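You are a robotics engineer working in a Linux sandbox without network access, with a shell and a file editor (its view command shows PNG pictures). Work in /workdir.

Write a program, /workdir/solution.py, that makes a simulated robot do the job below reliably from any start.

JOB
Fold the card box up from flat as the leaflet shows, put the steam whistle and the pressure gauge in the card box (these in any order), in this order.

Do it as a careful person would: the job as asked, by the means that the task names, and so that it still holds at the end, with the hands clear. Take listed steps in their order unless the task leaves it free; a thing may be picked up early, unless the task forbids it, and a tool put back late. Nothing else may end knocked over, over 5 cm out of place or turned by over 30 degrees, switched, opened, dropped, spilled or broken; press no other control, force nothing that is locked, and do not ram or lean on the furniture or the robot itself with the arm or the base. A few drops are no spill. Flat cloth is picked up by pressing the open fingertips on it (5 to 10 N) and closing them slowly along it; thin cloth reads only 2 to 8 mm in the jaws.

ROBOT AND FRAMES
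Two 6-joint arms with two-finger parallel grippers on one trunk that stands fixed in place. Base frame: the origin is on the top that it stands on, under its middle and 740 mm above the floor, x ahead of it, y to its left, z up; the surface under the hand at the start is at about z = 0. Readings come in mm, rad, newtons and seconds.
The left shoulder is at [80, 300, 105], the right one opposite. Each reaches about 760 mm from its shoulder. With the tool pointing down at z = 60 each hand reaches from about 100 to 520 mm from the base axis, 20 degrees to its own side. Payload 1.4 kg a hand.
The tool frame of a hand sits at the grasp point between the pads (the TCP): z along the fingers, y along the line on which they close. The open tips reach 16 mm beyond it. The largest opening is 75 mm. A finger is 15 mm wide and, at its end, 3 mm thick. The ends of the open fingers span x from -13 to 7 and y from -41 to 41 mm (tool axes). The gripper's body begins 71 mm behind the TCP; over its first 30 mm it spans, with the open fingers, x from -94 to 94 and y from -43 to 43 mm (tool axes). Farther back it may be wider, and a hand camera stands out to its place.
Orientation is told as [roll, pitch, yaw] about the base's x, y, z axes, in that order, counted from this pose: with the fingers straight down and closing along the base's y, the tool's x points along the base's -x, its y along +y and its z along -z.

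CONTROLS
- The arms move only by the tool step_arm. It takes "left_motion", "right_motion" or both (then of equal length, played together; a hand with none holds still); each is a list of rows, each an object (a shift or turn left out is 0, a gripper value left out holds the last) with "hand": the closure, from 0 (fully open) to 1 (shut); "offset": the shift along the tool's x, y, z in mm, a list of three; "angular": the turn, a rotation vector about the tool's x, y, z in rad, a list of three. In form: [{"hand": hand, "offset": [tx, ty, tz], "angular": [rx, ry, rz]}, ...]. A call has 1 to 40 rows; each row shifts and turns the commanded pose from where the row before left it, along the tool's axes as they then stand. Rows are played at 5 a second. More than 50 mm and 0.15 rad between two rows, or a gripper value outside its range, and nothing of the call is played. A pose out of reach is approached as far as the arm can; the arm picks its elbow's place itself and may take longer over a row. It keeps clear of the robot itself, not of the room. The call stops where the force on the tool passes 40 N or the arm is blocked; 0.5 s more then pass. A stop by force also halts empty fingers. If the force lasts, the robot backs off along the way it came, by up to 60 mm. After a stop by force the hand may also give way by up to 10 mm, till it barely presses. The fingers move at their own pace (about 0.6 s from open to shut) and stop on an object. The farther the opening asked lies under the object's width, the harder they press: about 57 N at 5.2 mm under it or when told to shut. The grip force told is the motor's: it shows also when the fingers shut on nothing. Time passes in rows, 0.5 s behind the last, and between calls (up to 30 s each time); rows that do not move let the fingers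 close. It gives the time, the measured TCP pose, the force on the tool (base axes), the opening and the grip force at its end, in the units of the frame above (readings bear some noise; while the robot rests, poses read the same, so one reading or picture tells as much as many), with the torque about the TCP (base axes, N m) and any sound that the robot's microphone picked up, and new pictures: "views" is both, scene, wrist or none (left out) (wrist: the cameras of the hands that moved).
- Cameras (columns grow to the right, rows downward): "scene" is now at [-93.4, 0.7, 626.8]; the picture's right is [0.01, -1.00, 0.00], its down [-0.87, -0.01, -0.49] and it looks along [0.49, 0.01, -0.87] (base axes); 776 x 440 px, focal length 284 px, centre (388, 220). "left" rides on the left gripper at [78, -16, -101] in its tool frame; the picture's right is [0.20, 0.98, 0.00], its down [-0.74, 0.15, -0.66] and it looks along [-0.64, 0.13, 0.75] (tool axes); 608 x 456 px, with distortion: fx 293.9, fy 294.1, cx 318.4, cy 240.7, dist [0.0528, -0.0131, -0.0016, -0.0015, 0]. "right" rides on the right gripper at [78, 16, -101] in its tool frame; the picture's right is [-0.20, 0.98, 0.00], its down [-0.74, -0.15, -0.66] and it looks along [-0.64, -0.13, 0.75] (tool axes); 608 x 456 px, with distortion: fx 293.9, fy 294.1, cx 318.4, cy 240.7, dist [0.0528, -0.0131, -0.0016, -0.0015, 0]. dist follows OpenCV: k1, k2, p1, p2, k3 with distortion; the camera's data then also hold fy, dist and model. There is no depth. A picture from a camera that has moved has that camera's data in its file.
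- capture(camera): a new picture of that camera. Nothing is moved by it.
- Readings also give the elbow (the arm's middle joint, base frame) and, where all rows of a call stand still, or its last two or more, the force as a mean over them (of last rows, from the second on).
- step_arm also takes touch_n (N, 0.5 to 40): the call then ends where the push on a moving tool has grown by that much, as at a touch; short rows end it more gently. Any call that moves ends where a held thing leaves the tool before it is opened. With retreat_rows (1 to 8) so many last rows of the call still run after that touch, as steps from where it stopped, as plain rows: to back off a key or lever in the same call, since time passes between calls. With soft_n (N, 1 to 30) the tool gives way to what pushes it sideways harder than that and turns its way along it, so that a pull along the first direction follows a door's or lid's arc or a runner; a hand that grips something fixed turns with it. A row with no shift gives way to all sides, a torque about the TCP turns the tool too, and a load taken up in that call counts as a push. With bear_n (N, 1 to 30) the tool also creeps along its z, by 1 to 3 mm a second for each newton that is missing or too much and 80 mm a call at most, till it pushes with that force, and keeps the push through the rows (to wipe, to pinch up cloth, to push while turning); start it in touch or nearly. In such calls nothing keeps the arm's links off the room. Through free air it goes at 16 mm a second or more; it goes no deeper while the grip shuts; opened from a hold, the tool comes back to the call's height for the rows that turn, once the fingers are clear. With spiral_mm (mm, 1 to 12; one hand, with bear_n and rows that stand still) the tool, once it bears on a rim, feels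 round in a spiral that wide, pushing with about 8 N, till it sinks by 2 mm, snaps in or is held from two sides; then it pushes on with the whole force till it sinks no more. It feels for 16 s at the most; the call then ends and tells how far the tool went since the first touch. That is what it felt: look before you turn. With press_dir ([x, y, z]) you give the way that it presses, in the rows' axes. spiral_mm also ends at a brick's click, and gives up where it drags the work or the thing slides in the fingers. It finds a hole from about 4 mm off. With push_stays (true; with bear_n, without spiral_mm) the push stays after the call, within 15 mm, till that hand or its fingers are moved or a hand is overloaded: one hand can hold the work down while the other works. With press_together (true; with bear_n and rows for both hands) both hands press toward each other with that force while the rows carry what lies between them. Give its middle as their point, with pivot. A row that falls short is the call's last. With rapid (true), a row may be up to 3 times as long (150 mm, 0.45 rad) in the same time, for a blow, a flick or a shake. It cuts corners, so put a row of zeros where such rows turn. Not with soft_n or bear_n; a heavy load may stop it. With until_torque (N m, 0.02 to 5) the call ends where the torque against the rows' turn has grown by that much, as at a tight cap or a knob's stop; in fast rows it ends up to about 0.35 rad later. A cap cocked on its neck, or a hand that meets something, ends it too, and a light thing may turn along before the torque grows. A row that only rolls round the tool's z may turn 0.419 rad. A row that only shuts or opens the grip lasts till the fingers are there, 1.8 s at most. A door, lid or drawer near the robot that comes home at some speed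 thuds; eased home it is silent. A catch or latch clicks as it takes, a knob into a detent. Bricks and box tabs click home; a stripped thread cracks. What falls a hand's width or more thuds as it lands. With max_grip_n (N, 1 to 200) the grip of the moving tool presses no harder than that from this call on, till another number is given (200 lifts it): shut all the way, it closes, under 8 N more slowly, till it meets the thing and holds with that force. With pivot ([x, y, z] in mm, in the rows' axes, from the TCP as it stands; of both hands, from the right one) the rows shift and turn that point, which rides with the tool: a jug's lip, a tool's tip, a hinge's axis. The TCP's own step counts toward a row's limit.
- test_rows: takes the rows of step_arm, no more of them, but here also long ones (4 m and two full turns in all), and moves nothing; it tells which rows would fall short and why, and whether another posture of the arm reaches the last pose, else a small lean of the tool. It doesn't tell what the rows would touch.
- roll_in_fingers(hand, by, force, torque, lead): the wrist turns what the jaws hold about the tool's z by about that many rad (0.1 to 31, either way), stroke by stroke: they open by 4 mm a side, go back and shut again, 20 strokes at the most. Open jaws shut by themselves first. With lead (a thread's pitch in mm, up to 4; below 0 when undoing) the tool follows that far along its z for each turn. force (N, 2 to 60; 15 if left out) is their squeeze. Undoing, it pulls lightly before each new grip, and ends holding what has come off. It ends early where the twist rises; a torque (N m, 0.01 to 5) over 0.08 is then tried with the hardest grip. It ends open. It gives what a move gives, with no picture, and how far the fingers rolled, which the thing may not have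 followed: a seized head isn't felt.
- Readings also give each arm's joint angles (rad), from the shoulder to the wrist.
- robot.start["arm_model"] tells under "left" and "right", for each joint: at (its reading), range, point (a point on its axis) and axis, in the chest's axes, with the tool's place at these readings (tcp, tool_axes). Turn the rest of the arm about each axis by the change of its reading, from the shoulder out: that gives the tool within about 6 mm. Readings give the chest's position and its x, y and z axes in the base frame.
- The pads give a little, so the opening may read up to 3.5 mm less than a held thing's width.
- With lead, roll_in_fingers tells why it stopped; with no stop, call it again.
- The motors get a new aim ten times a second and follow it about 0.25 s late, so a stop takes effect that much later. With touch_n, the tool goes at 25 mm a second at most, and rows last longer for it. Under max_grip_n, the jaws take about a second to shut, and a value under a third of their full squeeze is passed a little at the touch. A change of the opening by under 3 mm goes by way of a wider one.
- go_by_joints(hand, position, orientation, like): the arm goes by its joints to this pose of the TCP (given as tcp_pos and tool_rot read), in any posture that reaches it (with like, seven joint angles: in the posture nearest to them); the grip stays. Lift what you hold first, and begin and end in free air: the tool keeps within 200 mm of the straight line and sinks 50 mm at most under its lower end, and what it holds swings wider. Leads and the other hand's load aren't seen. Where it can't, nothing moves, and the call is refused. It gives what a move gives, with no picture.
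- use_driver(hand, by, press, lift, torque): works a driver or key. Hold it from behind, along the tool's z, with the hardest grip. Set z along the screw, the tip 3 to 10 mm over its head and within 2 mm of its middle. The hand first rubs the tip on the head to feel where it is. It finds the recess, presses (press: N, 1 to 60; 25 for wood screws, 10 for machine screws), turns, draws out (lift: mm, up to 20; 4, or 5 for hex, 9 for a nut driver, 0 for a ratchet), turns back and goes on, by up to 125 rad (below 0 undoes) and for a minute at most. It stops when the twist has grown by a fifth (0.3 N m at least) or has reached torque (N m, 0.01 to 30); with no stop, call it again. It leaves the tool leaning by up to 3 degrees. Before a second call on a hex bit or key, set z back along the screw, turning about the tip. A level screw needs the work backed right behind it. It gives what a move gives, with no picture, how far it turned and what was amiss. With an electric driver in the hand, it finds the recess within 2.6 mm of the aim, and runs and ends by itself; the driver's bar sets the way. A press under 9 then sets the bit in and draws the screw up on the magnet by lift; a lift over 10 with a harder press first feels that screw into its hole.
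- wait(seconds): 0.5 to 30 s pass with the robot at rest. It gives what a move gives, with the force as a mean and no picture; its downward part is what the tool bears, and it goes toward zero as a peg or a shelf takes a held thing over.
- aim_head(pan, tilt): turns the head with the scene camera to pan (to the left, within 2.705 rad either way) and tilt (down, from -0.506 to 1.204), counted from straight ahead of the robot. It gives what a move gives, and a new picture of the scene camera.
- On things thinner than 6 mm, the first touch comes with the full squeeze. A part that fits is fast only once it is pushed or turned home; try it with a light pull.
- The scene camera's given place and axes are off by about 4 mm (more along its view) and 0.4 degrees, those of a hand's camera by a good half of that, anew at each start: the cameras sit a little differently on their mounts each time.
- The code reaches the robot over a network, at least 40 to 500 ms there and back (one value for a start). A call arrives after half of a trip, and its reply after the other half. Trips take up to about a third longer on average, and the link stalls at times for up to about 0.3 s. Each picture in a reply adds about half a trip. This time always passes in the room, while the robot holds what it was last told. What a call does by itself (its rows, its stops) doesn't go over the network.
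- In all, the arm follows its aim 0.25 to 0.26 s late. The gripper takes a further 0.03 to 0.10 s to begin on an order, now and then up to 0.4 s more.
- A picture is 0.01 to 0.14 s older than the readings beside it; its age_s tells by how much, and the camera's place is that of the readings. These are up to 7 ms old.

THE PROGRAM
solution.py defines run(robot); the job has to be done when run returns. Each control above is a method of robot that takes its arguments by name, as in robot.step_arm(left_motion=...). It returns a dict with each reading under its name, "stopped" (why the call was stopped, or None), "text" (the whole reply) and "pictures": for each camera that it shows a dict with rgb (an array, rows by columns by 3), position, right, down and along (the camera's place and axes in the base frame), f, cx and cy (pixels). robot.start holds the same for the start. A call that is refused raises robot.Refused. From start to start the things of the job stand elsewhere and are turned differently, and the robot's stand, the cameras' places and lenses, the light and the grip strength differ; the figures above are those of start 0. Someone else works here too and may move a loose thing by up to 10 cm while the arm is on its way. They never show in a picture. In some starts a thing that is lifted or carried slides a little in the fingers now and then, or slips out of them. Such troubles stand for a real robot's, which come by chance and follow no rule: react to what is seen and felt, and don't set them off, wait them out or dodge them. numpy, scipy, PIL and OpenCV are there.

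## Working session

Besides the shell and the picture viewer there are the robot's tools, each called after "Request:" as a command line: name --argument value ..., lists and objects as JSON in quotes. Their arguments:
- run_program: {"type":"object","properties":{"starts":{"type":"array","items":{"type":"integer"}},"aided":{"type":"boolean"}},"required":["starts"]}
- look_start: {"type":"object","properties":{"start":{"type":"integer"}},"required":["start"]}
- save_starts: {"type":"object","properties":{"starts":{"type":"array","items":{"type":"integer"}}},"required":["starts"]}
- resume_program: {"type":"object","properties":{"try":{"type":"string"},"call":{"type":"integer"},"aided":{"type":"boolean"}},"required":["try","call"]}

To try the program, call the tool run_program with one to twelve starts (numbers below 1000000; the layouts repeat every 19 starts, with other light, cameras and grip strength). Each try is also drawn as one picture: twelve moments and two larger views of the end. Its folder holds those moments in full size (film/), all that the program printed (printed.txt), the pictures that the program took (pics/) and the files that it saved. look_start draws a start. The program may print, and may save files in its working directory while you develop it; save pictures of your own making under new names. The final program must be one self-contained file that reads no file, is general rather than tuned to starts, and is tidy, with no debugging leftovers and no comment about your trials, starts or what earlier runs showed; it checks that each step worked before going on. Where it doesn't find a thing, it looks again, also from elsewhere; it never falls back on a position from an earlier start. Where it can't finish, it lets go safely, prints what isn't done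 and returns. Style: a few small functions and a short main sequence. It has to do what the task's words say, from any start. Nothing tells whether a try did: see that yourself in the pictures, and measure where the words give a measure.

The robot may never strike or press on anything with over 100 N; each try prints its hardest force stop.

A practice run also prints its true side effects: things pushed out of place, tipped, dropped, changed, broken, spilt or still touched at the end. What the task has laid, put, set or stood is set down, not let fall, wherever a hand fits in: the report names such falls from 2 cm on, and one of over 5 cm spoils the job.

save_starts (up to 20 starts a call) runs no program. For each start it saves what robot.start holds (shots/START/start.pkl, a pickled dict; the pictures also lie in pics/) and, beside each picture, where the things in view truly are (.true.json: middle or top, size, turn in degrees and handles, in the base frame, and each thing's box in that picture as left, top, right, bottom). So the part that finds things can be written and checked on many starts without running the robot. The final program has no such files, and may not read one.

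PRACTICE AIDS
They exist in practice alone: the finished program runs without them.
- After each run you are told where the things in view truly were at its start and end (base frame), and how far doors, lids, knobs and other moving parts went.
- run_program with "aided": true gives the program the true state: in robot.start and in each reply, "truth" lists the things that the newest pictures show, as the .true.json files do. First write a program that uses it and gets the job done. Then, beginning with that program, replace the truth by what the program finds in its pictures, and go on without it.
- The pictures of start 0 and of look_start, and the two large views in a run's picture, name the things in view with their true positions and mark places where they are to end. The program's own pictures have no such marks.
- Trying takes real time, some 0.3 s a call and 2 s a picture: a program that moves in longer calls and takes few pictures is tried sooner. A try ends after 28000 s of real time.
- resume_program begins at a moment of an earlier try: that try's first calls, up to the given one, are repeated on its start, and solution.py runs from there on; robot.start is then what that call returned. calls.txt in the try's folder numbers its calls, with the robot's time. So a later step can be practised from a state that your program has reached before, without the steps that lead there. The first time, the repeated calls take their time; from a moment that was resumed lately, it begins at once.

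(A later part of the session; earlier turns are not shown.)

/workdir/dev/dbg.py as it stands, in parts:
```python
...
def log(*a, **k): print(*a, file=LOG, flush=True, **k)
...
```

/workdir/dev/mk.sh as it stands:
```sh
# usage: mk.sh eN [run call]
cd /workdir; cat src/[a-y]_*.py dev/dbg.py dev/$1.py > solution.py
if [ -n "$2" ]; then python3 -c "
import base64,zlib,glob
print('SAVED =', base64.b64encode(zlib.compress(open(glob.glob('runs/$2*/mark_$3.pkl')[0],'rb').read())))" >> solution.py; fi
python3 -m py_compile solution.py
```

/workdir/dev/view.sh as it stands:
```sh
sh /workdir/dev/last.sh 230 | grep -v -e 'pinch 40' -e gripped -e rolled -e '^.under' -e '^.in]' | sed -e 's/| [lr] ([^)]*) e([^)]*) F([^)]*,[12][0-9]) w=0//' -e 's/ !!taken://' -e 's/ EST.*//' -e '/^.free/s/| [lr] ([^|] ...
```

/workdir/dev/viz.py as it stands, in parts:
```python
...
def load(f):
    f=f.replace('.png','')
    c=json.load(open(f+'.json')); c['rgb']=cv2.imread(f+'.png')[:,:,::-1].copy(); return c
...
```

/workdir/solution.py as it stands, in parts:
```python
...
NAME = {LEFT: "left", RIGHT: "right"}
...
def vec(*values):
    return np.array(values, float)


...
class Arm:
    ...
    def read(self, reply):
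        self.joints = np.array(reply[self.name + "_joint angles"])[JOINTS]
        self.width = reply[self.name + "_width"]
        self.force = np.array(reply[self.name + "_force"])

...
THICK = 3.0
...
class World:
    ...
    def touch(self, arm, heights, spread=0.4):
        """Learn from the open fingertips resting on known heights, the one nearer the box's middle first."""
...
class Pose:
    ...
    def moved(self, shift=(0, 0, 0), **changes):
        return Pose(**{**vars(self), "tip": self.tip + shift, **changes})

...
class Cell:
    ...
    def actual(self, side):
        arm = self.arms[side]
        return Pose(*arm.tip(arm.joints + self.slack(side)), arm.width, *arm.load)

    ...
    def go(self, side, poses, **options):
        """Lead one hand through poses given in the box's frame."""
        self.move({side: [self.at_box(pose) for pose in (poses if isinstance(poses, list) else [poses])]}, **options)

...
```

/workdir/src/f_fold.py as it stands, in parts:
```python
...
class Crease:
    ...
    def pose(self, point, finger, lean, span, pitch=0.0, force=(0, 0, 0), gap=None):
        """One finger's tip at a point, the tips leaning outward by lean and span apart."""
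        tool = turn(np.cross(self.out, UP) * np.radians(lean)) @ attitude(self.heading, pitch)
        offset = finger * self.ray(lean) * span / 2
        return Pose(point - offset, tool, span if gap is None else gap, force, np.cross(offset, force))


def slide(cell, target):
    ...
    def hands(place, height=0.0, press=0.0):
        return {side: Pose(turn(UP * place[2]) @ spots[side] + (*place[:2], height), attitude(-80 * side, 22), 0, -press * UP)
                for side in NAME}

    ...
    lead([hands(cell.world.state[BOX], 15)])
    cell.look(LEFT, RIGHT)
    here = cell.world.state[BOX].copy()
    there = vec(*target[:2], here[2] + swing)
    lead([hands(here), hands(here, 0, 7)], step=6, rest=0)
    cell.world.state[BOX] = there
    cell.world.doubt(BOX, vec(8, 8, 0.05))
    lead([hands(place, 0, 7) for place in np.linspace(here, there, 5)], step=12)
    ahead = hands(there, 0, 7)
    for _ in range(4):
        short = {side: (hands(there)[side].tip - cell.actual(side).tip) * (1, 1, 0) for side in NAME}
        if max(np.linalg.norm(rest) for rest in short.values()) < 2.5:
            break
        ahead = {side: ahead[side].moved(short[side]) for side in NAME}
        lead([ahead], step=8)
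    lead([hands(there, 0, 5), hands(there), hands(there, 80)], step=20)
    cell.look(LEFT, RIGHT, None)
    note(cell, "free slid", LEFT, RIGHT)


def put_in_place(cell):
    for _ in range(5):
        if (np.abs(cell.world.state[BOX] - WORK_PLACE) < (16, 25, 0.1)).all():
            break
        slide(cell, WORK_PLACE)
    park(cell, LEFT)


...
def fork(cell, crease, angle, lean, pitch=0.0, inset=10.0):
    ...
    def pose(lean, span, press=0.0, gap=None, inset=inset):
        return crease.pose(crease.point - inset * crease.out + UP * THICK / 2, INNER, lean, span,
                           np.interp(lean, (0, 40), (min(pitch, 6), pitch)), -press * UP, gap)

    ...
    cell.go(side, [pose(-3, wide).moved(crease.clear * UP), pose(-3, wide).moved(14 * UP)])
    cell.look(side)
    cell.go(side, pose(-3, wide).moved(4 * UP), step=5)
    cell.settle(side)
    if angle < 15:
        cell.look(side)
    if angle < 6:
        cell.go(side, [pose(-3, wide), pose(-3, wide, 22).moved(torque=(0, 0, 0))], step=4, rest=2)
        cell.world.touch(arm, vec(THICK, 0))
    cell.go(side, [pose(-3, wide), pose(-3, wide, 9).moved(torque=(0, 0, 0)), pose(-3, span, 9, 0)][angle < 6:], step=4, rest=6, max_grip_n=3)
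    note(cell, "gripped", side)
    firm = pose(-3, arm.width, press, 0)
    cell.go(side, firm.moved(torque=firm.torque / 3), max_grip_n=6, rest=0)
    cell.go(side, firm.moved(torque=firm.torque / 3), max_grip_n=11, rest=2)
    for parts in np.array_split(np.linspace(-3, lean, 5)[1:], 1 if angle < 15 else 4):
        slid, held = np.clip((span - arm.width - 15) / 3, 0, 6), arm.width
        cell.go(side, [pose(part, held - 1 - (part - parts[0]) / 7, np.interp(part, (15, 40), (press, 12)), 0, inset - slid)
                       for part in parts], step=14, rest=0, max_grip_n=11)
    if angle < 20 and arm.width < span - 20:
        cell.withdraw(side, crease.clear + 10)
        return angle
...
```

Request:
run_program --starts '[0,10,9]' --aided true

```text
start 0: the program ran to its end; ended at 26 s after 21 calls; force stops 0; side effects: kit box right side is still touched; picture: runs/032_start0/film.png
truly, at the start (base frame, mm): card box middle [286.0, -50.0, 2.0], turned -73.0 degrees; steam whistle middle [429.0, 269.0, 14.0], turned 179.0 degrees; card box inside top [290.0, -49.0, 3.0], turned -73.0 degrees; pressure gauge middle [302.0, -314.0, 12.0], turned -52.0 degrees; card box right inner wall middle [335.0, -214.0, 2.0], turned to 0.0 degrees (shut 90.0, open 0.0); card box right wall top middle [327.0, -189.0, 2.0], turned to 0.0 degrees (shut 90.0, open 0.0); card box right outer wall middle [319.0, -162.0, 2.0], turned to 0.0 degrees (shut 90.0, open 0.0); card box right back ear middle [400.0, -138.0, 2.0], turned to 0.0 degrees (shut 90.0, open 0.0); card box right front ear middle [238.0, -186.0, 2.0], turned to 0.0 degrees (shut 90.0, open 0.0); card box left back ear middle [333.0, 86.0, 2.0], turned to 0.0 degrees (shut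 90.0, open 0.0); card box left inner wall middle [237.0, 115.0, 2.0], turned to 0.0 degrees (shut 90.0, open 0.0); card box left wall top middle [244.0, 89.0, 2.0], turned to 0.0 degrees (shut 90.0, open 0.0); card box back wall middle [368.0, -25.0, 2.0], turned to 0.0 degrees (shut 90.0, open 0.0); card box left outer wall middle [252.0, 63.0, 2.0], turned to 0.0 degrees (shut 90.0, open 0.0); card box front wall middle [204.0, -74.0, 2.0], turned to 0.0 degrees (shut 90.0, open 0.0); box leaflet middle [605.0, 37.0, 133.0], turned -88.0 degrees
truly, at the end (base frame, mm): card box middle [262.0, -5.0, 2.0], turned -86.0 degrees; steam whistle middle [429.0, 269.0, 14.0], turned 179.0 degrees; card box inside top [266.0, -5.0, 3.0], turned -86.0 degrees; pressure gauge middle [302.0, -314.0, 12.0], turned -52.0 degrees; card box right inner wall middle [276.0, -176.0, 2.0], turned to 0.0 degrees (shut 90.0, open 0.0); card box right wall top middle [273.0, -150.0, 2.0], turned to 0.2 degrees (shut 90.0, open 0.0); card box right outer wall middle [271.0, -122.0, 2.0], turned to -0.0 degrees (shut 90.0, open 0.0); card box right front ear middle [187.0, -128.0, 2.0], turned to 0.1 degrees (shut 90.0, open 0.0); card box right back ear middle [355.0, -115.0, 2.0], turned to 0.0 degrees (shut 90.0, open 0.0); card box left inner wall middle [249.0, 166.0, 2.0], turned to 0.1 degrees (shut 90.0, open 0.0); card box front wall middle [177.0, -12.0, 2.0], turned to 0.1 degrees (shut 90.0, open 0.0); card box back wall middle [348.0, 1.0, 2.0], turned to 0.0 degrees (shut 90.0, open 0.0); card box left wall top middle [251.0, 139.0, 2.0], turned to 0.2 degrees (shut 90.0, open 0.0); card box left back ear middle [337.0, 118.0, 2.0], turned to 0.0 degrees (shut 90.0,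 open 0.0); card box left outer wall middle [253.0, 112.0, 2.0], turned to -0.0 degrees (shut 90.0, open 0.0); card box left front ear middle [169.0, 105.0, 2.0], turned to 0.0 degrees (shut 90.0, open 0.0)
truly, parts that move: card box right inner wall turns from 90 (shut) to 0 (open) degrees: 0 at the start, 0 to 0 on the way, 0 at the end; card box right wall top turns from 90 (shut) to 0 (open) degrees: 0 at the start, 0 to 0.2 on the way, 0.2 at the end; card box right outer wall turns from 90 (shut) to 0 (open) degrees: 0 at the start, 0 to 0.1 on the way, -0 at the end; card box right back ear turns from 90 (shut) to 0 (open) degrees: 0 at the start, 0 to 0 on the way, 0 at the end; card box right front ear turns from 90 (shut) to 0 (open) degrees: 0 at the start, 0 to 0.1 on the way, 0.1 at the end; card box left back ear turns from 90 (shut) to 0 (open) degrees: 0 at the start, 0 to 0 on the way, 0 at the end; card box left inner wall turns from 90 (shut) to 0 (open) degrees: 0 at the start, 0 to 0.1 on the way, 0.1 at the end; card box left wall top turns from 90 (shut) to 0 (open) degrees: 0 at the start, 0 to 0.2 on the way, 0.2 at the end

start 10: the program ran to its end; ended at 63 s after 62 calls; force stops 0; side effects: kit box is still touched; picture: runs/032_start10/film.png
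truly, at the start (base frame, mm): card box middle [266.0, -48.0, 2.0], turned 77.0 degrees; steam whistle middle [401.0, 269.0, 14.0], turned 136.0 degrees; card box inside top [262.0, -47.0, 3.0], turned 77.0 degrees; pressure gauge middle [406.0, -393.0, 12.0], turned 114.0 degrees; card box left front ear middle [322.0, -181.0, 2.0], turned to 0.0 degrees (shut 90.0, open 0.0); card box left inner wall middle [227.0, -216.0, 2.0], turned to 0.0 degrees (shut 90.0, open 0.0); card box right inner wall middle [305.0, 119.0, 2.0], turned to 0.0 degrees (shut 90.0, open 0.0); card box left wall top middle [234.0, -189.0, 2.0], turned to 0.0 degrees (shut 90.0, open 0.0); card box left outer wall middle [240.0, -163.0, 2.0], turned to 0.0 degrees (shut 90.0, open 0.0); card box right wall top middle [299.0, 93.0, 2.0], turned to 0.0 degrees (shut 90.0, open 0.0); card box front wall middle [350.0, -68.0, 2.0], turned to 0.0 degrees (shut 90.0, open 0.0); card box right front ear middle [375.0, 47.0, 2.0], turned to 0.0 degrees (shut 90.0, open 0.0); card box right outer wall middle [293.0, 66.0, 2.0], turned to 0.0 degrees (shut 90.0, open 0.0); card box right back ear middle [210.0, 84.0, 2.0], turned to 0.0 degrees (shut 90.0, open 0.0); card box left back ear middle [158.0, -143.0, 2.0], turned to 0.0 degrees (shut 90.0, open 0.0); box leaflet middle [588.0, 1.0, 133.0], turned -91.0 degrees
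truly, at the end (base frame, mm): card box middle [261.0, -13.0, 2.0], turned 85.0 degrees; steam whistle middle [401.0, 269.0, 14.0], turned 136.0 degrees; card box inside top [257.0, -13.0, 3.0], turned 85.0 degrees; card box front wall middle [346.0, -21.0, 2.0], turned to 0.0 degrees (shut 90.0, open 0.0); card box left front ear middle [334.0, -137.0, 2.0], turned to 0.1 degrees (shut 90.0, open 0.0); card box right front ear middle [355.0, 96.0, 2.0], turned to 0.0 degrees (shut 90.0, open 0.0); card box left outer wall middle [250.0, -130.0, 2.0], turned to -0.0 degrees (shut 90.0, open 0.0); card box right outer wall middle [271.0, 104.0, 2.0], turned to -0.0 degrees (shut 90.0, open 0.0); card box left wall top middle [248.0, -158.0, 2.0], turned to 0.3 degrees (shut 90.0, open 0.0); card box right wall top middle [274.0, 131.0, 2.0], turned to 0.3 degrees (shut 90.0, open 0.0); card box back wall middle [175.0, -6.0, 2.0], turned to 0.2 degrees (shut 90.0, open 0.0); card box right inner wall middle [276.0, 158.0, 2.0], turned to 0.0 degrees (shut 90.0, open 0.0); card box left inner wall middle [245.0, -184.0, 2.0], turned to 0.1 degrees (shut 90.0, open 0.0); card box left back ear middle [166.0, -122.0, 2.0], turned to 0.1 degrees (shut 90.0, open 0.0); card box right back ear middle [187.0, 111.0, 2.0], turned to 0.0 degrees (shut 90.0, open 0.0); box leaflet middle [588.0, 1.0, 133.0], turned -91.0 degrees
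truly, parts that move: card box left front ear turns from 90 (shut) to 0 (open) degrees: 0 at the start, 0 to 0.1 on the way, 0.1 at the end; card box left inner wall turns from 90 (shut) to 0 (open) degrees: 0 at the start, 0 to 0.1 on the way, 0.1 at the end; card box right inner wall turns from 90 (shut) to 0 (open) degrees: 0 at the start, 0 to 0 on the way, 0 at the end; card box left wall top turns from 90 (shut) to 0 (open) degrees: 0 at the start, 0 to 0.3 on the way, 0.3 at the end; card box left outer wall turns from 90 (shut) to 0 (open) degrees: 0 at the start, 0 to 0 on the way, -0 at the end; card box right wall top turns from 90 (shut) to 0 (open) degrees: 0 at the start, 0 to 0.3 on the way, 0.3 at the end; card box front wall turns from 90 (shut) to 0 (open) degrees: 0 at the start, 0 to 0 on the way, 0 at the end; card box right front ear turns from 90 (shut) to 0 (open) degrees: 0 at the start, 0 to 0 on the way, 0 at the end

start 9: the program ran to its end; ended at 30 s after 26 calls; force stops 0; side effects: kit box is still touched; picture: runs/032_start9/film.png
truly, at the start (base frame, mm): card box middle [280.0, -25.0, 2.0], turned -89.0 degrees; steam whistle middle [399.0, 304.0, 14.0], turned 128.0 degrees; card box inside top [284.0, -25.0, 3.0], turned -89.0 degrees; pressure gauge middle [306.0, -299.0, 12.0], turned 131.0 degrees; card box right inner wall middle [284.0, -196.0, 2.0], turned to 0.0 degrees (shut 90.0, open 0.0); card box right back ear middle [367.0, -140.0, 2.0], turned to 0.0 degrees (shut 90.0, open 0.0); card box right wall top middle [283.0, -170.0, 2.0], turned to 0.0 degrees (shut 90.0, open 0.0); card box right outer wall middle [283.0, -142.0, 2.0], turned to 0.0 degrees (shut 90.0, open 0.0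); card box left inner wall middle [276.0, 147.0, 2.0], turned to 0.0 degrees (shut 90.0, open 0.0); card box left back ear middle [362.0, 94.0, 2.0], turned to 0.0 degrees (shut 90.0, open 0.0); card box left wall top middle [277.0, 120.0, 2.0], turned to 0.0 degrees (shut 90.0, open 0.0); box leaflet middle [498.0, -62.0, 133.0], turned -90.0 degrees; card box left outer wall middle [277.0, 93.0, 2.0], turned to 0.0 degrees (shut 90.0, open 0.0); card box right front ear middle [198.0, -143.0, 2.0], turned to 0.0 degrees (shut 90.0, open 0.0); card box back wall middle [366.0, -23.0, 2.0], turned to -0.0 degrees (shut 90.0, open 0.0); card box left front ear middle [193.0, 90.0, 2.0], turned to 0.0 degrees (shut 90.0, open 0.0)
truly, at the end (base frame, mm): card box middle [263.0, -5.0, 2.0], turned -89.0 degrees; steam whistle middle [399.0, 304.0, 14.0], turned 128.0 degrees; card box inside top [267.0, -5.0, 3.0], turned -89.0 degrees; pressure gauge middle [306.0, -299.0, 12.0], turned 131.0 degrees; card box back wall middle [349.0, -5.0, 2.0], turned to 0.0 degrees (shut 90.0, open 0.0); card box right back ear middle [349.0, -122.0, 2.0], turned to 0.0 degrees (shut 90.0, open 0.0); card box left back ear middle [346.0, 112.0, 2.0], turned to 0.0 degrees (shut 90.0, open 0.0); card box right outer wall middle [264.0, -123.0, 2.0], turned to -0.0 degrees (shut 90.0, open 0.0); card box left outer wall middle [262.0, 112.0, 2.0], turned to -0.0 degrees (shut 90.0, open 0.0); box leaflet middle [498.0, -62.0, 133.0], turned -90.0 degrees; card box right wall top middle [265.0, -150.0, 2.0], turned to 0.2 degrees (shut 90.0, open 0.0); card box left wall top middle [262.0, 139.0, 2.0], turned to 0.2 degrees (shut 90.0, open 0.0); card box front wall middle [178.0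, -6.0, 2.0], turned to 0.0 degrees (shut 90.0, open 0.0); card box left inner wall middle [262.0, 166.0, 2.0], turned to 0.1 degrees (shut 90.0, open 0.0); card box right inner wall middle [265.0, -177.0, 2.0], turned to 0.1 degrees (shut 90.0, open 0.0); card box right front ear middle [180.0, -123.0, 2.0], turned to 0.0 degrees (shut 90.0, open 0.0)
truly, parts that move: card box right inner wall turns from 90 (shut) to 0 (open) degrees: 0 at the start, 0 to 0.1 on the way, 0.1 at the end; card box right back ear turns from 90 (shut) to 0 (open) degrees: 0 at the start, 0 to 0 on the way, 0 at the end; card box right wall top turns from 90 (shut) to 0 (open) degrees: 0 at the start, 0 to 0.2 on the way, 0.2 at the end; card box right outer wall turns from 90 (shut) to 0 (open) degrees: 0 at the start, 0 to 0 on the way, -0 at the end; card box left inner wall turns from 90 (shut) to 0 (open) degrees: 0 at the start, 0 to 0.1 on the way, 0.1 at the end; card box left back ear turns from 90 (shut) to 0 (open) degrees: 0 at the start, 0 to 0 on the way, 0 at the end; card box left wall top turns from 90 (shut) to 0 (open) degrees: 0 at the start, 0 to 0.2 on the way, 0.2 at the end; card box left outer wall turns from 90 (shut) to 0 (open) degrees: 0 at the start, 0 to 0 on the way, -0 at the end
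```

```bash
cd /workdir; cat > dev/v.sh <<'E'
# usage: v.sh RUNPREFIX [width]   compact log
cd /workdir; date
for R in runs/$1*; do echo $R; python3 - $R/log.txt ${2:-170} <<'P'
import sys,re
last={}
for l in open(sys.argv[1]):
    l=l.rstrip()
    if re.match(r'\[(gripped|laying|under|in|pinch 40|held)\]',l): continue
    l=re.sub(r' EST.*','',l); l=l.replace(' !!taken:','')
    if l.startswith('[free'): l=re.sub(r'\| [lr] \([^|]*','',l)
    def f(m):
        k,v=m.group(1),m.group(2)
        if k in('w',): return m.group(0)
        if last.get(k)==v: return ''
        last[k]=v; return m.group(0)
    l=re.sub(r' (\w+)=([-\d,]+)',f,l); l=re.sub(r' #\d+','',l)
    print(l[:int(sys.argv[2])])
P
done
E
sh dev/v.sh 032
```

```text
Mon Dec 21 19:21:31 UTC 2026
runs/032_start0
[free slid] 14s |  box=262,-5,2,-86,0
  touch (2.6,0.0)
EXC TypeError('slice indices must be integers or None or have an __index__ method') [('run', 1048), ('main', 1086), ('end', 1075), ('lift_end', 935), ('fork', 771)] end(c
runs/032_start10
[free slid] 19s |  box=263,-21,2,82,0
[free slid] 34s |  box=262,-16,2,84,0
[free slid] 49s |  box=261,-13,2,85,0
  touch (-1.0,-4.4)
EXC TypeError('slice indices must be integers or None or have an __index__ method') [('run', 1048), ('main', 1084), ('raise_wall', 858), ('fork', 771)] raise_wall(c, FAR)
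runs/032_start9
[free slid] 15s |  box=263,-5,2,-89,0
  touch (0.2,-3.5)
EXC TypeError('slice indices must be integers or None or have an __index__ method') [('run', 1048), ('main', 1084), ('raise_wall', 858), ('fork', 771)] raise_wall(c, FAR)
```

```bash
cd /workdir; cat > dev/dry.py <<'E'
# dry run of solution.py against an ideal robot: python3 dev/dry.py START
import sys, os, pickle, json, glob, numpy as np
os.makedirs('/tmp/dry', exist_ok=True); os.chdir('/tmp/dry')
G = {}; exec(compile(open('/workdir/solution.py').read(), 'solution.py', 'exec'), G)
s = int(sys.argv[1]); S = pickle.load(open(f'/workdir/shots/{s}/start.pkl', 'rb'))
T = json.load(open(sorted(glob.glob(f'/workdir/shots/{s}/pics/*scene*.true.json'))[0])); S['truth'] = T if isinstance(T, list) else T['things']
cells = []; init = G['Cell'].__init__
def new(c, r): cells.append(c); init(c, r)
G['Cell'].__init__ = new
class Mock:
    start = S; clock = 0
    class Refused(Exception): pass
    def __getattr__(m, name):
        def call(**kw):
            r = {k: v for k, v in S.items() if k not in ('truth',)}; r['stopped'] = None
            for k in ('left_motion', 'right_motion'):
                for row in kw.get(k, []):
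                    assert np.linalg.norm(row['offset']) <= 50 and np.linalg.norm(row['angular']) <= .15, row
            Mock.clock += 1; r['clock'] = Mock.clock
            for a in cells[0].arms.values():
                r[a.name + '_joint angles'] = np.insert(a.meant, 2, 0).tolist(); r[a.name + '_width'] = a.gap if a.gap > 0 or not hasattr(m, 'x') else 0
                if 'max_grip_n' in kw and a.gap == 0 and kw['max_grip_n'] < 100: r[a.name + '_width'] = a.width - 1
            return r
        return call
G['aided_looks'] = lambda: None
G['Cell'].look = lambda c, *a, **k: True
G['World'].touch = lambda *a, **k: None
G['run'](Mock())
L = open('log.txt').read().splitlines(); print(len(L), 'lines;', Mock.clock, 'calls'); print('\n'.join(l[:250] for l in L if 'EXC' in l or 'reach' in l)); print(L[-1][:200])
E
python3 - <<'E'
s=open('/workdir/src/f_fold.py').read()
s=s.replace('''        cell.world.touch(arm, vec(THICK, 0))
    cell.go(side, [pose(-3, wide), pose(-3, wide, 9).moved(torque=(0, 0, 0)), pose(-3, span, 9, 0)][angle < 6:], step=4, rest=6, max_grip_n=3)
''','''        cell.world.touch(arm, vec(THICK, 0))
    else:
        cell.go(side, pose(-3, wide), step=4, rest=0)
    cell.go(side, [pose(-3, wide, 9).moved(torque=(0, 0, 0)), pose(-3, span, 9, 0)], step=4, rest=6, max_grip_n=3)
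''')
s=s.replace('''    ahead = hands(there, 0, 7)
    for _ in range(4):
        short = {side: (hands(there)[side].tip - cell.actual(side).tip) * (1, 1, 0) for side in NAME}
''','''    ahead, way = hands(there, 0, 7), {side: hands(there)[side].tip - hands(here)[side].tip for side in NAME}
    goal = {side: hands(there)[side].tip + way[side] * min(1, 7 / (np.linalg.norm(way[side]) + 0.1)) for side in NAME}
    for _ in range(4):
        short = {side: (goal[side] - cell.actual(side).tip) * (1, 1, 0) for side in NAME}
''')
s=s.replace('< (16, 25, 0.1)).all()','< (12, 25, 0.12)).all()')
open('/workdir/src/f_fold.py','w').write(s)
E
sh dev/mk.sh e18; for s in 0 9 10; do python3 dev/dry.py $s; done
```

```text
37 lines; 75 calls

[free done] 75s #75 |  EST ol=35 tl=4 il=10 or=35 tr=4 ir=10 (257,0) 0
119 lines; 363 calls

[free done] 363s #363 |  EST N=55 F=55 enl=86 efl=86 enr=86 efr=86 ol=35 tl=4 il=10 or=35 tr=4 ir=10 (257,0) 0
119 lines; 363 calls

[free done] 363s #363 |  EST N=55 F=55 enl=86 efl=86 enr=86 efr=86 ol=35 tl=4 il=10 or=35 tr=4 ir=10 (257,0) 0
```

Request:
run_program --starts '[0,10,9]' --aided true

```text
start 0: the program ran to its end; ended at 161 s after 107 calls; force stops 0; side effects: none; picture: runs/033_start0/film.png
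truly, at the start (base frame, mm): card box middle [286.0, -50.0, 2.0], turned -73.0 degrees; steam whistle middle [429.0, 269.0, 14.0], turned 179.0 degrees; card box inside top [290.0, -49.0, 3.0], turned -73.0 degrees; pressure gauge middle [302.0, -314.0, 12.0], turned -52.0 degrees; card box right inner wall middle [335.0, -214.0, 2.0], turned to 0.0 degrees (shut 90.0, open 0.0); card box right wall top middle [327.0, -189.0, 2.0], turned to 0.0 degrees (shut 90.0, open 0.0); card box right outer wall middle [319.0, -162.0, 2.0], turned to 0.0 degrees (shut 90.0, open 0.0); card box right back ear middle [400.0, -138.0, 2.0], turned to 0.0 degrees (shut 90.0, open 0.0); card box right front ear middle [238.0, -186.0, 2.0], turned to 0.0 degrees (shut 90.0, open 0.0); card box left back ear middle [333.0, 86.0, 2.0], turned to 0.0 degrees (shut 90.0, open 0.0); card box left inner wall middle [237.0, 115.0, 2.0], turned to 0.0 degrees (shut 90.0, open 0.0); card box left wall top middle [244.0, 89.0, 2.0], turned to 0.0 degrees (shut 90.0, open 0.0); card box back wall middle [368.0, -25.0, 2.0], turned to 0.0 degrees (shut 90.0, open 0.0); card box left outer wall middle [252.0, 63.0, 2.0], turned to 0.0 degrees (shut 90.0, open 0.0); card box front wall middle [204.0, -74.0, 2.0], turned to 0.0 degrees (shut 90.0, open 0.0); box leaflet middle [605.0, 37.0, 133.0], turned -88.0 degrees
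truly, at the end (base frame, mm): card box middle [258.0, -74.0, 2.0], turned -84.0 degrees; steam whistle middle [429.0, 269.0, 14.0], turned 179.0 degrees; card box inside top [262.0, -74.0, 3.0], turned -84.0 degrees; pressure gauge middle [302.0, -314.0, 12.0], turned -52.0 degrees; card box right inner wall middle [270.0, -183.0, 76.0], turned to 10.7 degrees (shut 90.0, open 0.0); card box right wall top middle [270.0, -185.0, 50.0], turned to 18.5 degrees (shut 90.0, open 0.0); card box right outer wall middle [269.0, -176.0, 24.0], turned to 67.7 degrees (shut 90.0, open 0.0); card box right back ear middle [354.0, -181.0, 2.0], turned to 0.3 degrees (shut 90.0, open 0.0); card box right front ear middle [187.0, -200.0, 2.0], turned to 0.5 degrees (shut 90.0, open 0.0); card box back wall middle [343.0, -65.0, 2.0], turned to 0.0 degrees (shut 90.0, open 0.0); card box left inner wall middle [246.0, 31.0, 79.0], turned to 8.7 degrees (shut 90.0, open 0.0); card box front wall middle [173.0, -84.0, 2.0], turned to 0.0 degrees (shut 90.0, open 0.0); card box left back ear middle [329.0, 51.0, 2.0], turned to 0.2 degrees (shut 90.0, open 0.0); card box left wall top middle [247.0, 29.0, 52.0], turned to 1.2 degrees (shut 90.0, open 0.0); card box left outer wall middle [247.0, 23.0, 25.0], turned to 77.7 degrees (shut 90.0, open 0.0); card box left front ear middle [161.0, 33.0, 2.0], turned to 0.3 degrees (shut 90.0, open 0.0)
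truly, parts that move: card box right inner wall turns from 90 (shut) to 0 (open) degrees: 0 at the start, 0 to 34 on the way, 10.7 at the end; card box right wall top turns from 90 (shut) to 0 (open) degrees: 0 at the start, 0 to 46.3 on the way, 18.5 at the end; card box right outer wall turns from 90 (shut) to 0 (open) degrees: 0 at the start, -0.3 to 145.9 on the way, 67.7 at the end; card box right back ear turns from 90 (shut) to 0 (open) degrees: 0 at the start, 0 to 0.3 on the way, 0.3 at the end; card box right front ear turns from 90 (shut) to 0 (open) degrees: 0 at the start, 0 to 0.5 on the way, 0.5 at the end; card box left back ear turns from 90 (shut) to 0 (open) degrees: 0 at the start, 0 to 0.2 on the way, 0.2 at the end; card box left inner wall turns from 90 (shut) to 0 (open) degrees: 0 at the start, -0.2 to 16 on the way, 8.7 at the end; card box left wall top turns from 90 (shut) to 0 (open) degrees: 0 at the start, -0.5 to 7.5 on the way, 1.2 at the end

start 10: the program ran to its end; ended at 387 s after 187 calls; force stops 1, the hardest at 40 N; side effects: none; picture: runs/033_start10/film.png
truly, at the start (base frame, mm): card box middle [266.0, -48.0, 2.0], turned 77.0 degrees; steam whistle middle [401.0, 269.0, 14.0], turned 136.0 degrees; card box inside top [262.0, -47.0, 3.0], turned 77.0 degrees; pressure gauge middle [406.0, -393.0, 12.0], turned 114.0 degrees; card box left front ear middle [322.0, -181.0, 2.0], turned to 0.0 degrees (shut 90.0, open 0.0); card box left inner wall middle [227.0, -216.0, 2.0], turned to 0.0 degrees (shut 90.0, open 0.0); card box right inner wall middle [305.0, 119.0, 2.0], turned to 0.0 degrees (shut 90.0, open 0.0); card box left wall top middle [234.0, -189.0, 2.0], turned to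 0.0 degrees (shut 90.0, open 0.0); card box left outer wall middle [240.0, -163.0, 2.0], turned to 0.0 degrees (shut 90.0, open 0.0); card box right wall top middle [299.0, 93.0, 2.0], turned to 0.0 degrees (shut 90.0, open 0.0); card box front wall middle [350.0, -68.0, 2.0], turned to 0.0 degrees (shut 90.0, open 0.0); card box right front ear middle [375.0, 47.0, 2.0], turned to 0.0 degrees (shut 90.0, open 0.0); card box right outer wall middle [293.0, 66.0, 2.0], turned to 0.0 degrees (shut 90.0, open 0.0); card box right back ear middle [210.0, 84.0, 2.0], turned to 0.0 degrees (shut 90.0, open 0.0); card box left back ear middle [158.0, -143.0, 2.0], turned to 0.0 degrees (shut 90.0, open 0.0); box leaflet middle [588.0, 1.0, 133.0], turned -91.0 degrees
truly, at the end (base frame, mm): card box middle [192.0, -6.0, 2.0], turned 84.0 degrees; steam whistle middle [401.0, 269.0, 14.0], turned 136.0 degrees; card box inside top [188.0, -6.0, 3.0], turned 84.0 degrees; card box back wall middle [107.0, 4.0, 2.0], turned to 0.0 degrees (shut 90.0, open 0.0); card box left back ear middle [95.0, -113.0, 2.0], turned to 0.1 degrees (shut 90.0, open 0.0); card box right back ear middle [121.0, 120.0, 2.0], turned to 0.3 degrees (shut 90.0, open 0.0); card box left outer wall middle [179.0, -123.0, 2.0], turned to 0.6 degrees (shut 90.0, open 0.0); card box front wall middle [256.0, -13.0, 26.0], turned to 83.5 degrees (shut 90.0, open 0.0); card box left wall top middle [176.0, -150.0, 2.0], turned to 0.0 degrees (shut 90.0, open 0.0); card box right outer wall middle [205.0, 111.0, 2.0], turned to 0.6 degrees (shut 90.0, open 0.0); card box left front ear middle [242.0, -129.0, 24.0], turned to 0.3 degrees (shut 90.0, open 0.0); card box right inner wall middle [211.0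, 165.0, 2.0], turned to -0.0 degrees (shut 90.0, open 0.0); card box left inner wall middle [173.0, -177.0, 2.0], turned to -0.1 degrees (shut 90.0, open 0.0); card box right wall top middle [208.0, 138.0, 2.0], turned to 0.0 degrees (shut 90.0, open 0.0); card box right front ear middle [268.0, 103.0, 24.0], turned to 0.3 degrees (shut 90.0, open 0.0); brass bonnet middle [205.0, 655.0, 39.0], turned 90.0 degrees
truly, parts that move: card box left front ear turns from 90 (shut) to 0 (open) degrees: 0 at the start, -12.1 to 0.7 on the way, 0.3 at the end; card box left inner wall turns from 90 (shut) to 0 (open) degrees: 0 at the start, -0.1 to 0 on the way, -0.1 at the end; card box right inner wall turns from 90 (shut) to 0 (open) degrees: 0 at the start, 0 to 0.1 on the way, -0 at the end; card box left wall top turns from 90 (shut) to 0 (open) degrees: 0 at the start, 0 to 0.3 on the way, 0 at the end; card box left outer wall turns from 90 (shut) to 0 (open) degrees: 0 at the start, 0 to 1 on the way, 0.6 at the end; card box right wall top turns from 90 (shut) to 0 (open) degrees: 0 at the start, 0 to 0.2 on the way, 0 at the end; card box front wall turns from 90 (shut) to 0 (open) degrees: 0 at the start, 0 to 140.1 on the way, 83.5 at the end; card box right front ear turns from 90 (shut) to 0 (open) degrees: 0 at the start, -12.1 to 0.8 on the way, 0.3 at the end

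start 9: the program ran to its end; ended at 1149 s after 490 calls; force stops 2, the hardest at 40 N; side effects: none; picture: runs/033_start9/film.png
truly, at the start (base frame, mm): card box middle [280.0, -25.0, 2.0], turned -89.0 degrees; steam whistle middle [399.0, 304.0, 14.0], turned 128.0 degrees; card box inside top [284.0, -25.0, 3.0], turned -89.0 degrees; pressure gauge middle [306.0, -299.0, 12.0], turned 131.0 degrees; card box right inner wall middle [284.0, -196.0, 2.0], turned to 0.0 degrees (shut 90.0, open 0.0); card box right back ear middle [367.0, -140.0, 2.0], turned to 0.0 degrees (shut 90.0, open 0.0); card box right wall top middle [283.0, -170.0, 2.0], turned to 0.0 degrees (shut 90.0, open 0.0); card box right outer wall middle [283.0, -142.0, 2.0], turned to 0.0 degrees (shut 90.0, open 0.0); card box left inner wall middle [276.0, 147.0, 2.0], turned to 0.0 degrees (shut 90.0, open 0.0); card box left back ear middle [362.0, 94.0, 2.0], turned to 0.0 degrees (shut 90.0, open 0.0); card box left wall top middle [277.0, 120.0, 2.0], turned to 0.0 degrees (shut 90.0, open 0.0); box leaflet middle [498.0, -62.0, 133.0], turned -90.0 degrees; card box left outer wall middle [277.0, 93.0, 2.0], turned to 0.0 degrees (shut 90.0, open 0.0); card box right front ear middle [198.0, -143.0, 2.0], turned to 0.0 degrees (shut 90.0, open 0.0); card box back wall middle [366.0, -23.0, 2.0], turned to -0.0 degrees (shut 90.0, open 0.0); card box left front ear middle [193.0, 90.0, 2.0], turned to 0.0 degrees (shut 90.0, open 0.0)
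truly, at the end (base frame, mm): card box middle [260.0, 6.0, 2.0], turned -90.0 degrees; steam whistle middle [399.0, 304.0, 14.0], turned 128.0 degrees; card box inside top [264.0, 6.0, 3.0], turned -90.0 degrees; pressure gauge middle [306.0, -299.0, 12.0], turned 131.0 degrees; card box left wall top middle [259.0, 130.0, 42.0], turned to 33.3 degrees (shut 90.0, open 0.0); card box right wall top middle [261.0, -121.0, 40.0], turned to 29.6 degrees (shut 90.0, open 0.0); card box left inner wall middle [260.0, 110.0, 57.0], turned to 67.6 degrees (shut 90.0, open 0.0); card box right inner wall middle [261.0, -103.0, 56.0], turned to 69.7 degrees (shut 90.0, open 0.0); card box left outer wall middle [259.0, 115.0, 20.0], turned to 51.0 degrees (shut 90.0, open 0.0); card box right outer wall middle [261.0, -104.0, 19.0], turned to 46.2 degrees (shut 90.0, open 0.0); card box right back ear middle [299.0, -88.0, 27.0], turned to 79.7 degrees (shut 90.0, open 0.0); card box left front ear middle [222.0, 100.0, 27.0], turned to 81.2 degrees (shut 90.0, open 0.0); card box right front ear middle [223.0, -88.0, 27.0], turned to 80.7 degrees (shut 90.0, open 0.0); box leaflet middle [499.0, -62.0, 133.0], turned -90.0 degrees; card box back wall middle [325.0, 7.0, 26.0], turned to 82.7 degrees (shut 90.0, open 0.0); card box front wall middle [196.0, 6.0, 26.0], turned to 82.8 degrees (shut 90.0, open 0.0)
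truly, parts that move: card box right inner wall turns from 90 (shut) to 0 (open) degrees: 0 at the start, -0.3 to 124.4 on the way, 69.7 at the end; card box right back ear turns from 90 (shut) to 0 (open) degrees: 0 at the start, -13.3 to 148.5 on the way, 79.7 at the end; card box right wall top turns from 90 (shut) to 0 (open) degrees: 0 at the start, -0.1 to 57.1 on the way, 29.6 at the end; card box right outer wall turns from 90 (shut) to 0 (open) degrees: 0 at the start, -0.2 to 93.9 on the way, 46.2 at the end; card box left inner wall turns from 90 (shut) to 0 (open) degrees: 0 at the start, -0.1 to 117.7 on the way, 67.6 at the end; card box left back ear turns from 90 (shut) to 0 (open) degrees: 0 at the start, -13.3 to 156.4 on the way, 83 at the end; card box left wall top turns from 90 (shut) to 0 (open) degrees: 0 at the start, -0.1 to 64.3 on the way, 33.3 at the end; card box left outer wall turns from 90 (shut) to 0 (open) degrees: 0 at the start, -0.2 to 92.9 on the way, 51 at the end
```

```bash
cd /workdir; sh dev/v.sh 033
```

```text
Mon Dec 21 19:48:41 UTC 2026
runs/033_start0
[free slid] 14s |  box=260,-2,2,-87,0
  touch (1.8,-0.6)
[rolled 34] 38s | r (2,-163,23) e(2,-7,7) F(-1,-2,18) w=47 | tr=9 ir=34 box=261,-3,2,-87,0
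[free] 42s | ir=11 box=260,-2,2,-87,0
[up] 59s | r (-6,-90,97) e(2,-2,-3) F(-1,-1,-1) w=36 | or=76 tr=7 ir=22
[free] 61s | or=35 ir=14
[(-14, 80)] 66s | r (-8,-97,56) e(0,-1,-1) F(1,-1,-0) w=55 | or=94 tr=6 ir=19
[(-38, 62)] 68s | r (-7,-73,46) e(1,2,2) F(-2,-1,1) w=54 | or=118 tr=5
[(-40, 43)] 70s | r (-6,-73,30) e(2,1,-3) F(-1,0,1) w=46 | or=139 tr=4 ir=17
[(-36, 28)] 72s | r (-5,-71,30) e(3,5,5) F(-1,-2,8) w=38 | or=143 tr=15 ir=23
[(-27, 20)] 73s | r (-5,-68,29) e(3,13,10) F(-1,-1,9) w=29 | tr=36
[(-17, 16)] 74s | r (-4,-65,30) e(4,21,14) F(-1,1,10) w=20 | or=141 tr=44 ir=24
[(-9, 14)] 76s | r (-1,-62,33) e(7,28,19) F(-1,3,12) w=0 | or=143 tr=35 ir=14
[down] 78s | r (-1,-61,29) e(7,29,15) F(-2,3,18) w=0 | or=146 tr=45
[open] 80s | r (-1,-58,36) e(7,32,22) F(-1,3,10) w=26 | or=140 tr=22
[free] 82s | or=101 tr=23
[free done] 90s | or=86 tr=22
  touch (1.2,-1.4)
[rolled 34] 108s | l (-0,157,15) e(-0,-1,-1) F(-1,0,12) w=44 | il=6 box=260,1,2,-87,0
[free] 112s |
[up] 130s | l (-9,90,96) e(-1,2,-4) F(-3,2,-2) w=37 | ol=71 tl=8 il=16 or=140 tr=46 ir=27 box=254,-11,2,-88,0
[free] 132s | ol=33 il=9
[(-14, 80)] 137s | l (-10,94,59) e(-2,-2,2) F(0,1,2) w=56 | ol=95 tl=5 il=13
[(-38, 62)] 139s | l (-9,73,45) e(-1,-2,2) F(-1,1,1) w=54 | ol=119 tl=4 il=12
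[(-40, 43)] 141s | l (-8,71,32) e(0,-3,-2) F(-1,-0,2) w=46 | ol=137 tl=2 il=10
[(-36, 28)] 143s | l (-8,73,30) e(0,-3,5) F(-1,2,8) w=40 | ol=141 il=9
[(-27, 20)] 144s | l (-7,69,31) e(1,-11,12) F(-1,2,11) w=30 |
[(-17, 16)] 145s | l (-6,81,21) e(2,-5,5) F(-0,1,4) w=18 | ol=138
[(-9, 14)] 147s | l (-3,86,19) e(5,-4,5) F(1,-2,5) w=0 | ol=108
[down] 148s | l (-3,86,17) e(5,-3,3) F(-2,-1,13) w=0 | il=10
[open] 152s | l (-5,95,20) e(3,4,6) F(1,-0,2) w=26 | ol=120 il=6
[free] 154s | ol=96 il=9
[free done] 161s | ol=78 or=68 tr=18 ir=11 box=258,-74,2,-84,0
runs/033_start10
[free slid] 19s |  box=263,-12,2,83,0
  touch (-0.8,-4.3)
[free] 42s |  box=266,-13,2,83,0
  touch (-0.4,-3.4)
[free] 60s |  box=268,-13,2,83,0
  touch (-1.0,-4.2)
[free] 80s | F=3 box=274,-15,2,84,0
  touch (-0.7,-4.0)
[rolled 40] 93s | r (69,7,25) e(-2,7,6) F(-3,2,14) w=45 | F=17 box=276,-15,2,84,0
[free] 97s |
[rolled 40] 114s | r (70,8,21) e(2,8,5) F(2,2,13) w=42 | F=63
[free] 117s | F=28 box=273,-16,2,83,0
[rolled 40] 137s | r (54,9,9) e(-5,9,5) F(1,4,18) w=8 | F=119 box=273,-17,2,84,0
[pinch 46] 139s | r (53,9,9) e(-6,9,5) F(-1,2,18) w=7 | F=125
[free] 143s | F=69 box=272,-17,2,84,0
[laid] 158s | r (34,0,6) e(12,0,-2) F(2,1,21) w=18 | F=134 box=271,-17,2,84,0
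[free] 183s | F=77 box=265,-17,2,84,0
[laid] 198s | r (34,1,7) e(12,1,-0) F(2,2,19) w=18 | F=136 efl=-3 efr=-3 box=266,-17,2,84,0
[stopped in row 2 (right hand): the force on the tool passed ] 219s | r (47,3,17) e(0,0,0) F(1,1,1) w=20 | F=99 box=251,-14,2,84,0
[free recovered] 224s | F=80 box=238,-12,2,84,0
[laid] 238s | r (33,-0,7) e(11,-0,-0) F(3,2,19) w=17 | F=140 efl=-12 efr=-12
[free] 264s | F=83 box=233,-12,2,84,0
[laid] 278s | r (34,1,9) e(12,1,1) F(2,1,19) w=18 | F=140 efl=-11 efr=-11 box=234,-12,2,84,0
[free] 304s | F=83 box=230,-12,2,84,0
[laid] 318s | r (34,2,8) e(12,2,1) F(3,2,19) w=18 | F=136 efl=-4 efr=-4 box=231,-12,2,84,0
[free] 344s | F=83 box=226,-12,2,84,0
[stopped in row 12 (right hand): the held] 357s | r (44,5,21) e(22,5,13) F(2,-0,2) w=19 | F=110 box=217,-9,2,84,0
[laid] 359s | r (29,5,6) e(7,5,-1) F(5,1,20) w=15 | F=102 box=201,-7,2,84,0
[free] 385s | F=84 box=192,-6,2,84,0
EXC Trouble('a pose was out of reach') [('run', 1051), ('main', 1087), ('raise_wall', 848), ('go', 595), ('move', 590), ('play', 621)] raise_wall(c, FAR); raise_wall(c, N
runs/033_start9
[free slid] 15s |  box=260,-2,2,-90,0
  touch (0.0,-3.7)
[free] 40s | F=2 box=264,-1,2,-90,0
  touch (0.9,-2.5)
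[free] 58s | F=4 box=268,-2,2,-90,0
  touch (0.2,-2.8)
[rolled 40] 75s | r (73,4,22) e(7,4,6) F(2,2,13) w=44 | F=49 box=267,-1,2,-90,0
[free] 78s | F=20 box=263,-1,2,-90,0
[rolled 40] 96s | r (72,3,19) e(5,3,3) F(4,2,10) w=42 | F=66
[free] 99s | F=30 box=260,-1,2,-90,0
[rolled 40] 118s | r (55,5,6) e(-3,5,3) F(1,3,17) w=4 | F=124 box=260,-2,2,-90,0
[pinch 46] 120s | r (54,5,6) e(-4,5,2) F(-0,1,16) w=4 | F=128 box=259,-2,2,-90,0
[free] 124s | F=70
[laid] 139s | r (36,0,8) e(13,0,0) F(2,2,19) w=18 | F=139 efl=-10 efr=-10
[free] 185s | F=82 box=254,-2,2,-90,0
[laid] 200s | r (34,-0,6) e(12,-0,-1) F(2,-0,20) w=18 | F=140 efl=-11 efr=-11
[free] 246s | F=83 box=248,-2,2,-90,0
[laid] 261s | r (35,-1,7) e(13,-1,-1) F(3,1,20) w=17 | F=140 efl=-12 efr=-12 box=249,-2,2,-90,0
[free] 308s | F=83 box=244,-2,2,-90,0
[laid] 322s | r (35,2,8) e(13,2,0) F(2,2,19) w=18 | F=140 efl=-13 efr=-13
[free] 369s | F=84 box=239,-2,2,-90,0
[laid] 384s | r (36,2,8) e(14,2,0) F(2,0,20) w=18 | F=141 box=240,-2,2,-90,0
[free] 430s | F=84 box=234,-2,2,-90,0
[laid] 445s | r (34,-0,8) e(12,-0,0) F(2,1,20) w=18 | F=140 box=235,-2,2,-90,0
[stopped in row 1 (right hand): the force on the tool passed ] 487s | r (46,-0,16) e(0,0,0) F(2,0,2) w=23 | F=102 box=223,-2,2,-91,0
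[free recovered] 492s | F=84 box=206,-2,2,-90,0
[free slid] 514s | F=83 box=260,1,2,-91,0
[stopped in row 14 (right hand): the force on the tool passed] 528s | r (47,3,18) e(0,0,0) F(-1,-0,4) w=61 | F=86 box=261,1,2,-91,0
[free recovered] 532s | F=84 box=260,1,2,-91,0
  touch (0.6,-1.6)
[free] 556s | N=4 box=258,0,2,-91,0
  touch (1.6,-0.7)
[free] 578s | N=9 box=253,-2,2,-90,0
[rolled 40] 593s | r (-76,-5,16) e(-6,-5,-2) F(-4,-0,12) w=44 | N=54 F=83 box=255,-2,2,-91,0
[free] 597s | N=26 box=256,-2,2,-91,0
[rolled 40] 616s | r (-71,-1,11) e(-5,-1,-3) F(-3,-0,10) w=31 | N=90 box=255,-3,2,-91,0
[pinch 46] 619s | r (-58,-3,1) e(3,-3,-6) F(-2,-0,8) w=2 | N=134 box=254,-4,2,-92,0
[free] 623s | N=72
[laid] 637s | r (-43,-7,4) e(-21,-7,-3) F(-0,2,20) w=17 | N=135 enl=-2 enr=-2 box=255,-5,2,-92,0
[free] 683s | N=78 box=259,-5,2,-92,0
[stopped in row 11 (right hand): the held] 694s | r (-54,-7,18) e(-32,-7,11) F(-4,-2,2) w=16 | N=114 box=262,-7,2,-92,0
[laid] 696s | r (-40,-9,4) e(-17,-9,-4) F(-3,2,24) w=16 | N=117 box=270,-7,2,-92,0
[free] 742s | N=80 box=285,-6,2,-93,0
[laid] 758s | r (-38,-7,4) e(-16,-7,-3) F(-2,2,23) w=18 | N=142 enl=-16 enr=-16 box=284,-6,2,-93,0
[free] 804s | N=84 enl=-4 enr=-4 box=295,-6,2,-93,0
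[laid] 819s | r (-37,-5,5) e(-15,-5,-3) F(-1,3,23) w=17 | N=144 enl=-21 enr=-21
[free] 865s | N=85 enl=-8 enr=-8 box=304,-7,2,-93,0
[free slid] 884s | box=262,0,2,-91,0
MARK walls 344
[ear] 909s | r (-42,-64,17) e(0,-3,-0) F(1,-1,0) w=0 | N=79 enr=153
[free ear] 913s | enr=81
[ear] 927s | r (40,-67,15) e(-3,-7,-3) F(-2,-2,1) w=0 | F=73 efr=148
[free ear] 931s | efr=79
[ear] 956s | l (-44,63,18) e(0,3,-1) F(0,1,-0) w=0 | N=77 enl=151
[free ear] 960s | enl=80
[ear] 974s | l (47,66,18) e(-2,7,-2) F(-1,2,-0) w=0 | F=72 efl=156
[free ear] 978s | efl=83
MARK ears 385
  touch (0.8,-2.0)
[rolled 34] 1002s | r (-1,-159,15) e(-1,-1,-1) F(-4,-4,16) w=43 | F=75 efr=103 tr=3 box=262,-1,2,-91,0
[free] 1005s | F=77 enr=80 efr=79 box=262,2,2,-90,0
  touch (0.8,-1.6)
[rolled 34] 1022s | r (0,-160,17) e(0,-2,1) F(-2,-5,16) w=48 | efl=82 efr=100 tr=22 ir=18 box=262,1,2,-90,0
[free] 1026s | F=78 enl=79 efr=79 tr=5 ir=4 box=261,5,2,-90,0
  look failed (-1,) 104 226
[up] 1044s | r (-8,-91,97) e(-0,-3,-3) F(-1,-2,0) w=37 | enr=83 efr=84 or=69 tr=17 ir=14
[free] 1046s | enr=81 efr=79 or=32 tr=8 ir=8
[(-14, 80)] 1052s | r (-9,-98,59) e(-1,-2,2) F(1,-1,1) w=56 | enr=90 efr=90 or=90 tr=14 ir=11
[(-38, 62)] 1053s | r (-10,-77,44) e(-2,-2,0) F(-1,-3,1) w=54 | enr=106 efr=108 or=94 tr=51 ir=20
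[(-40, 43)] 1055s | r (-10,-75,37) e(-2,-1,4) F(-1,-3,6) w=46 | enr=101 efr=102 or=93 ir=49
[(-36, 28)] 1057s | r (-9,-72,25) e(-1,4,-0) F(-1,-0,2) w=39 | enr=90 efr=90 or=88 tr=44 ir=87
[(-27, 20)] 1058s | r (-9,-75,23) e(-1,5,4) F(-1,0,5) w=30 | N=78 enr=89 efr=89 tr=40 ir=101
[(-17, 16)] 1060s | r (-9,-79,22) e(-1,7,6) F(-0,-1,7) w=22 | N=79 F=80 or=89 tr=41 ir=112
[(-9, 14)] 1062s | r (-8,-85,21) e(0,4,7) F(-1,2,5) w=9 | N=81 F=81 enr=90 efr=90 or=91 tr=52 ir=124
[down] 1064s | r (-8,-86,20) e(-0,4,6) F(-0,3,14) w=8 | N=82 F=82 tr=57 ir=123
[open] 1067s | r (-7,-85,19) e(1,5,5) F(-1,1,2) w=26 | enr=89 efr=89 or=89 tr=48 ir=113
[free] 1069s | enr=81 efr=81 or=51 tr=30 ir=70
[free done] 1076s |
  touch (0.5,-2.1)
[free] 1099s | N=84 F=80 enl=80 efl=83 enr=82 il=8 or=50 box=260,6,2,-90,0
  look failed (1,) 97 219
[up] 1117s | l (-8,91,95) e(0,3,-4) F(-2,1,-0) w=36 | N=82 enl=86 efl=85 enr=81 efr=79 ol=73 tl=7 il=17 or=46
[free] 1119s | enl=80 efl=83 ol=34 il=10
[(-14, 80)] 1125s | l (-9,98,58) e(-1,3,1) F(2,2,1) w=56 | N=81 enl=90 efl=90 ol=90 tl=6 il=15
[(-38, 62)] 1126s | l (-10,78,44) e(-2,3,0) F(-1,2,3) w=54 | N=80 enl=107 efl=106 ol=93 tl=49 il=25
[(-40, 43)] 1128s | l (-9,74,36) e(-1,0,3) F(-2,3,5) w=46 | enl=99 efl=99 ol=92 tl=64 il=42
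[(-36, 28)] 1130s | l (-7,73,22) e(1,-3,-3) F(-2,-0,1) w=39 | N=81 enl=89 efl=89 ol=87 tl=63 il=77
[(-27, 20)] 1132s | l (-7,74,18) e(1,-7,-1) F(-0,0,2) w=29 | F=81 ol=88 tl=61 il=89
[(-17, 16)] 1133s | l (-7,78,17) e(1,-8,1) F(-1,-0,2) w=20 | N=82 F=82 ol=89 tl=60 il=102
[(-9, 14)] 1134s | l (-6,83,16) e(2,-7,2) F(2,-5,5) w=8 | enl=90 efl=90 efr=80 ol=90 tl=62 il=118
[down] 1136s | l (-6,83,16) e(2,-7,2) F(1,-3,14) w=8 | N=83 F=83
[open] 1140s | l (-7,84,16) e(1,-6,2) F(0,-1,2) w=27 | enl=89 efl=89 ol=89 tl=56 il=110
[free] 1142s | enl=81 efl=83 ol=51 tl=33 il=68
[free done] 1149s |
```

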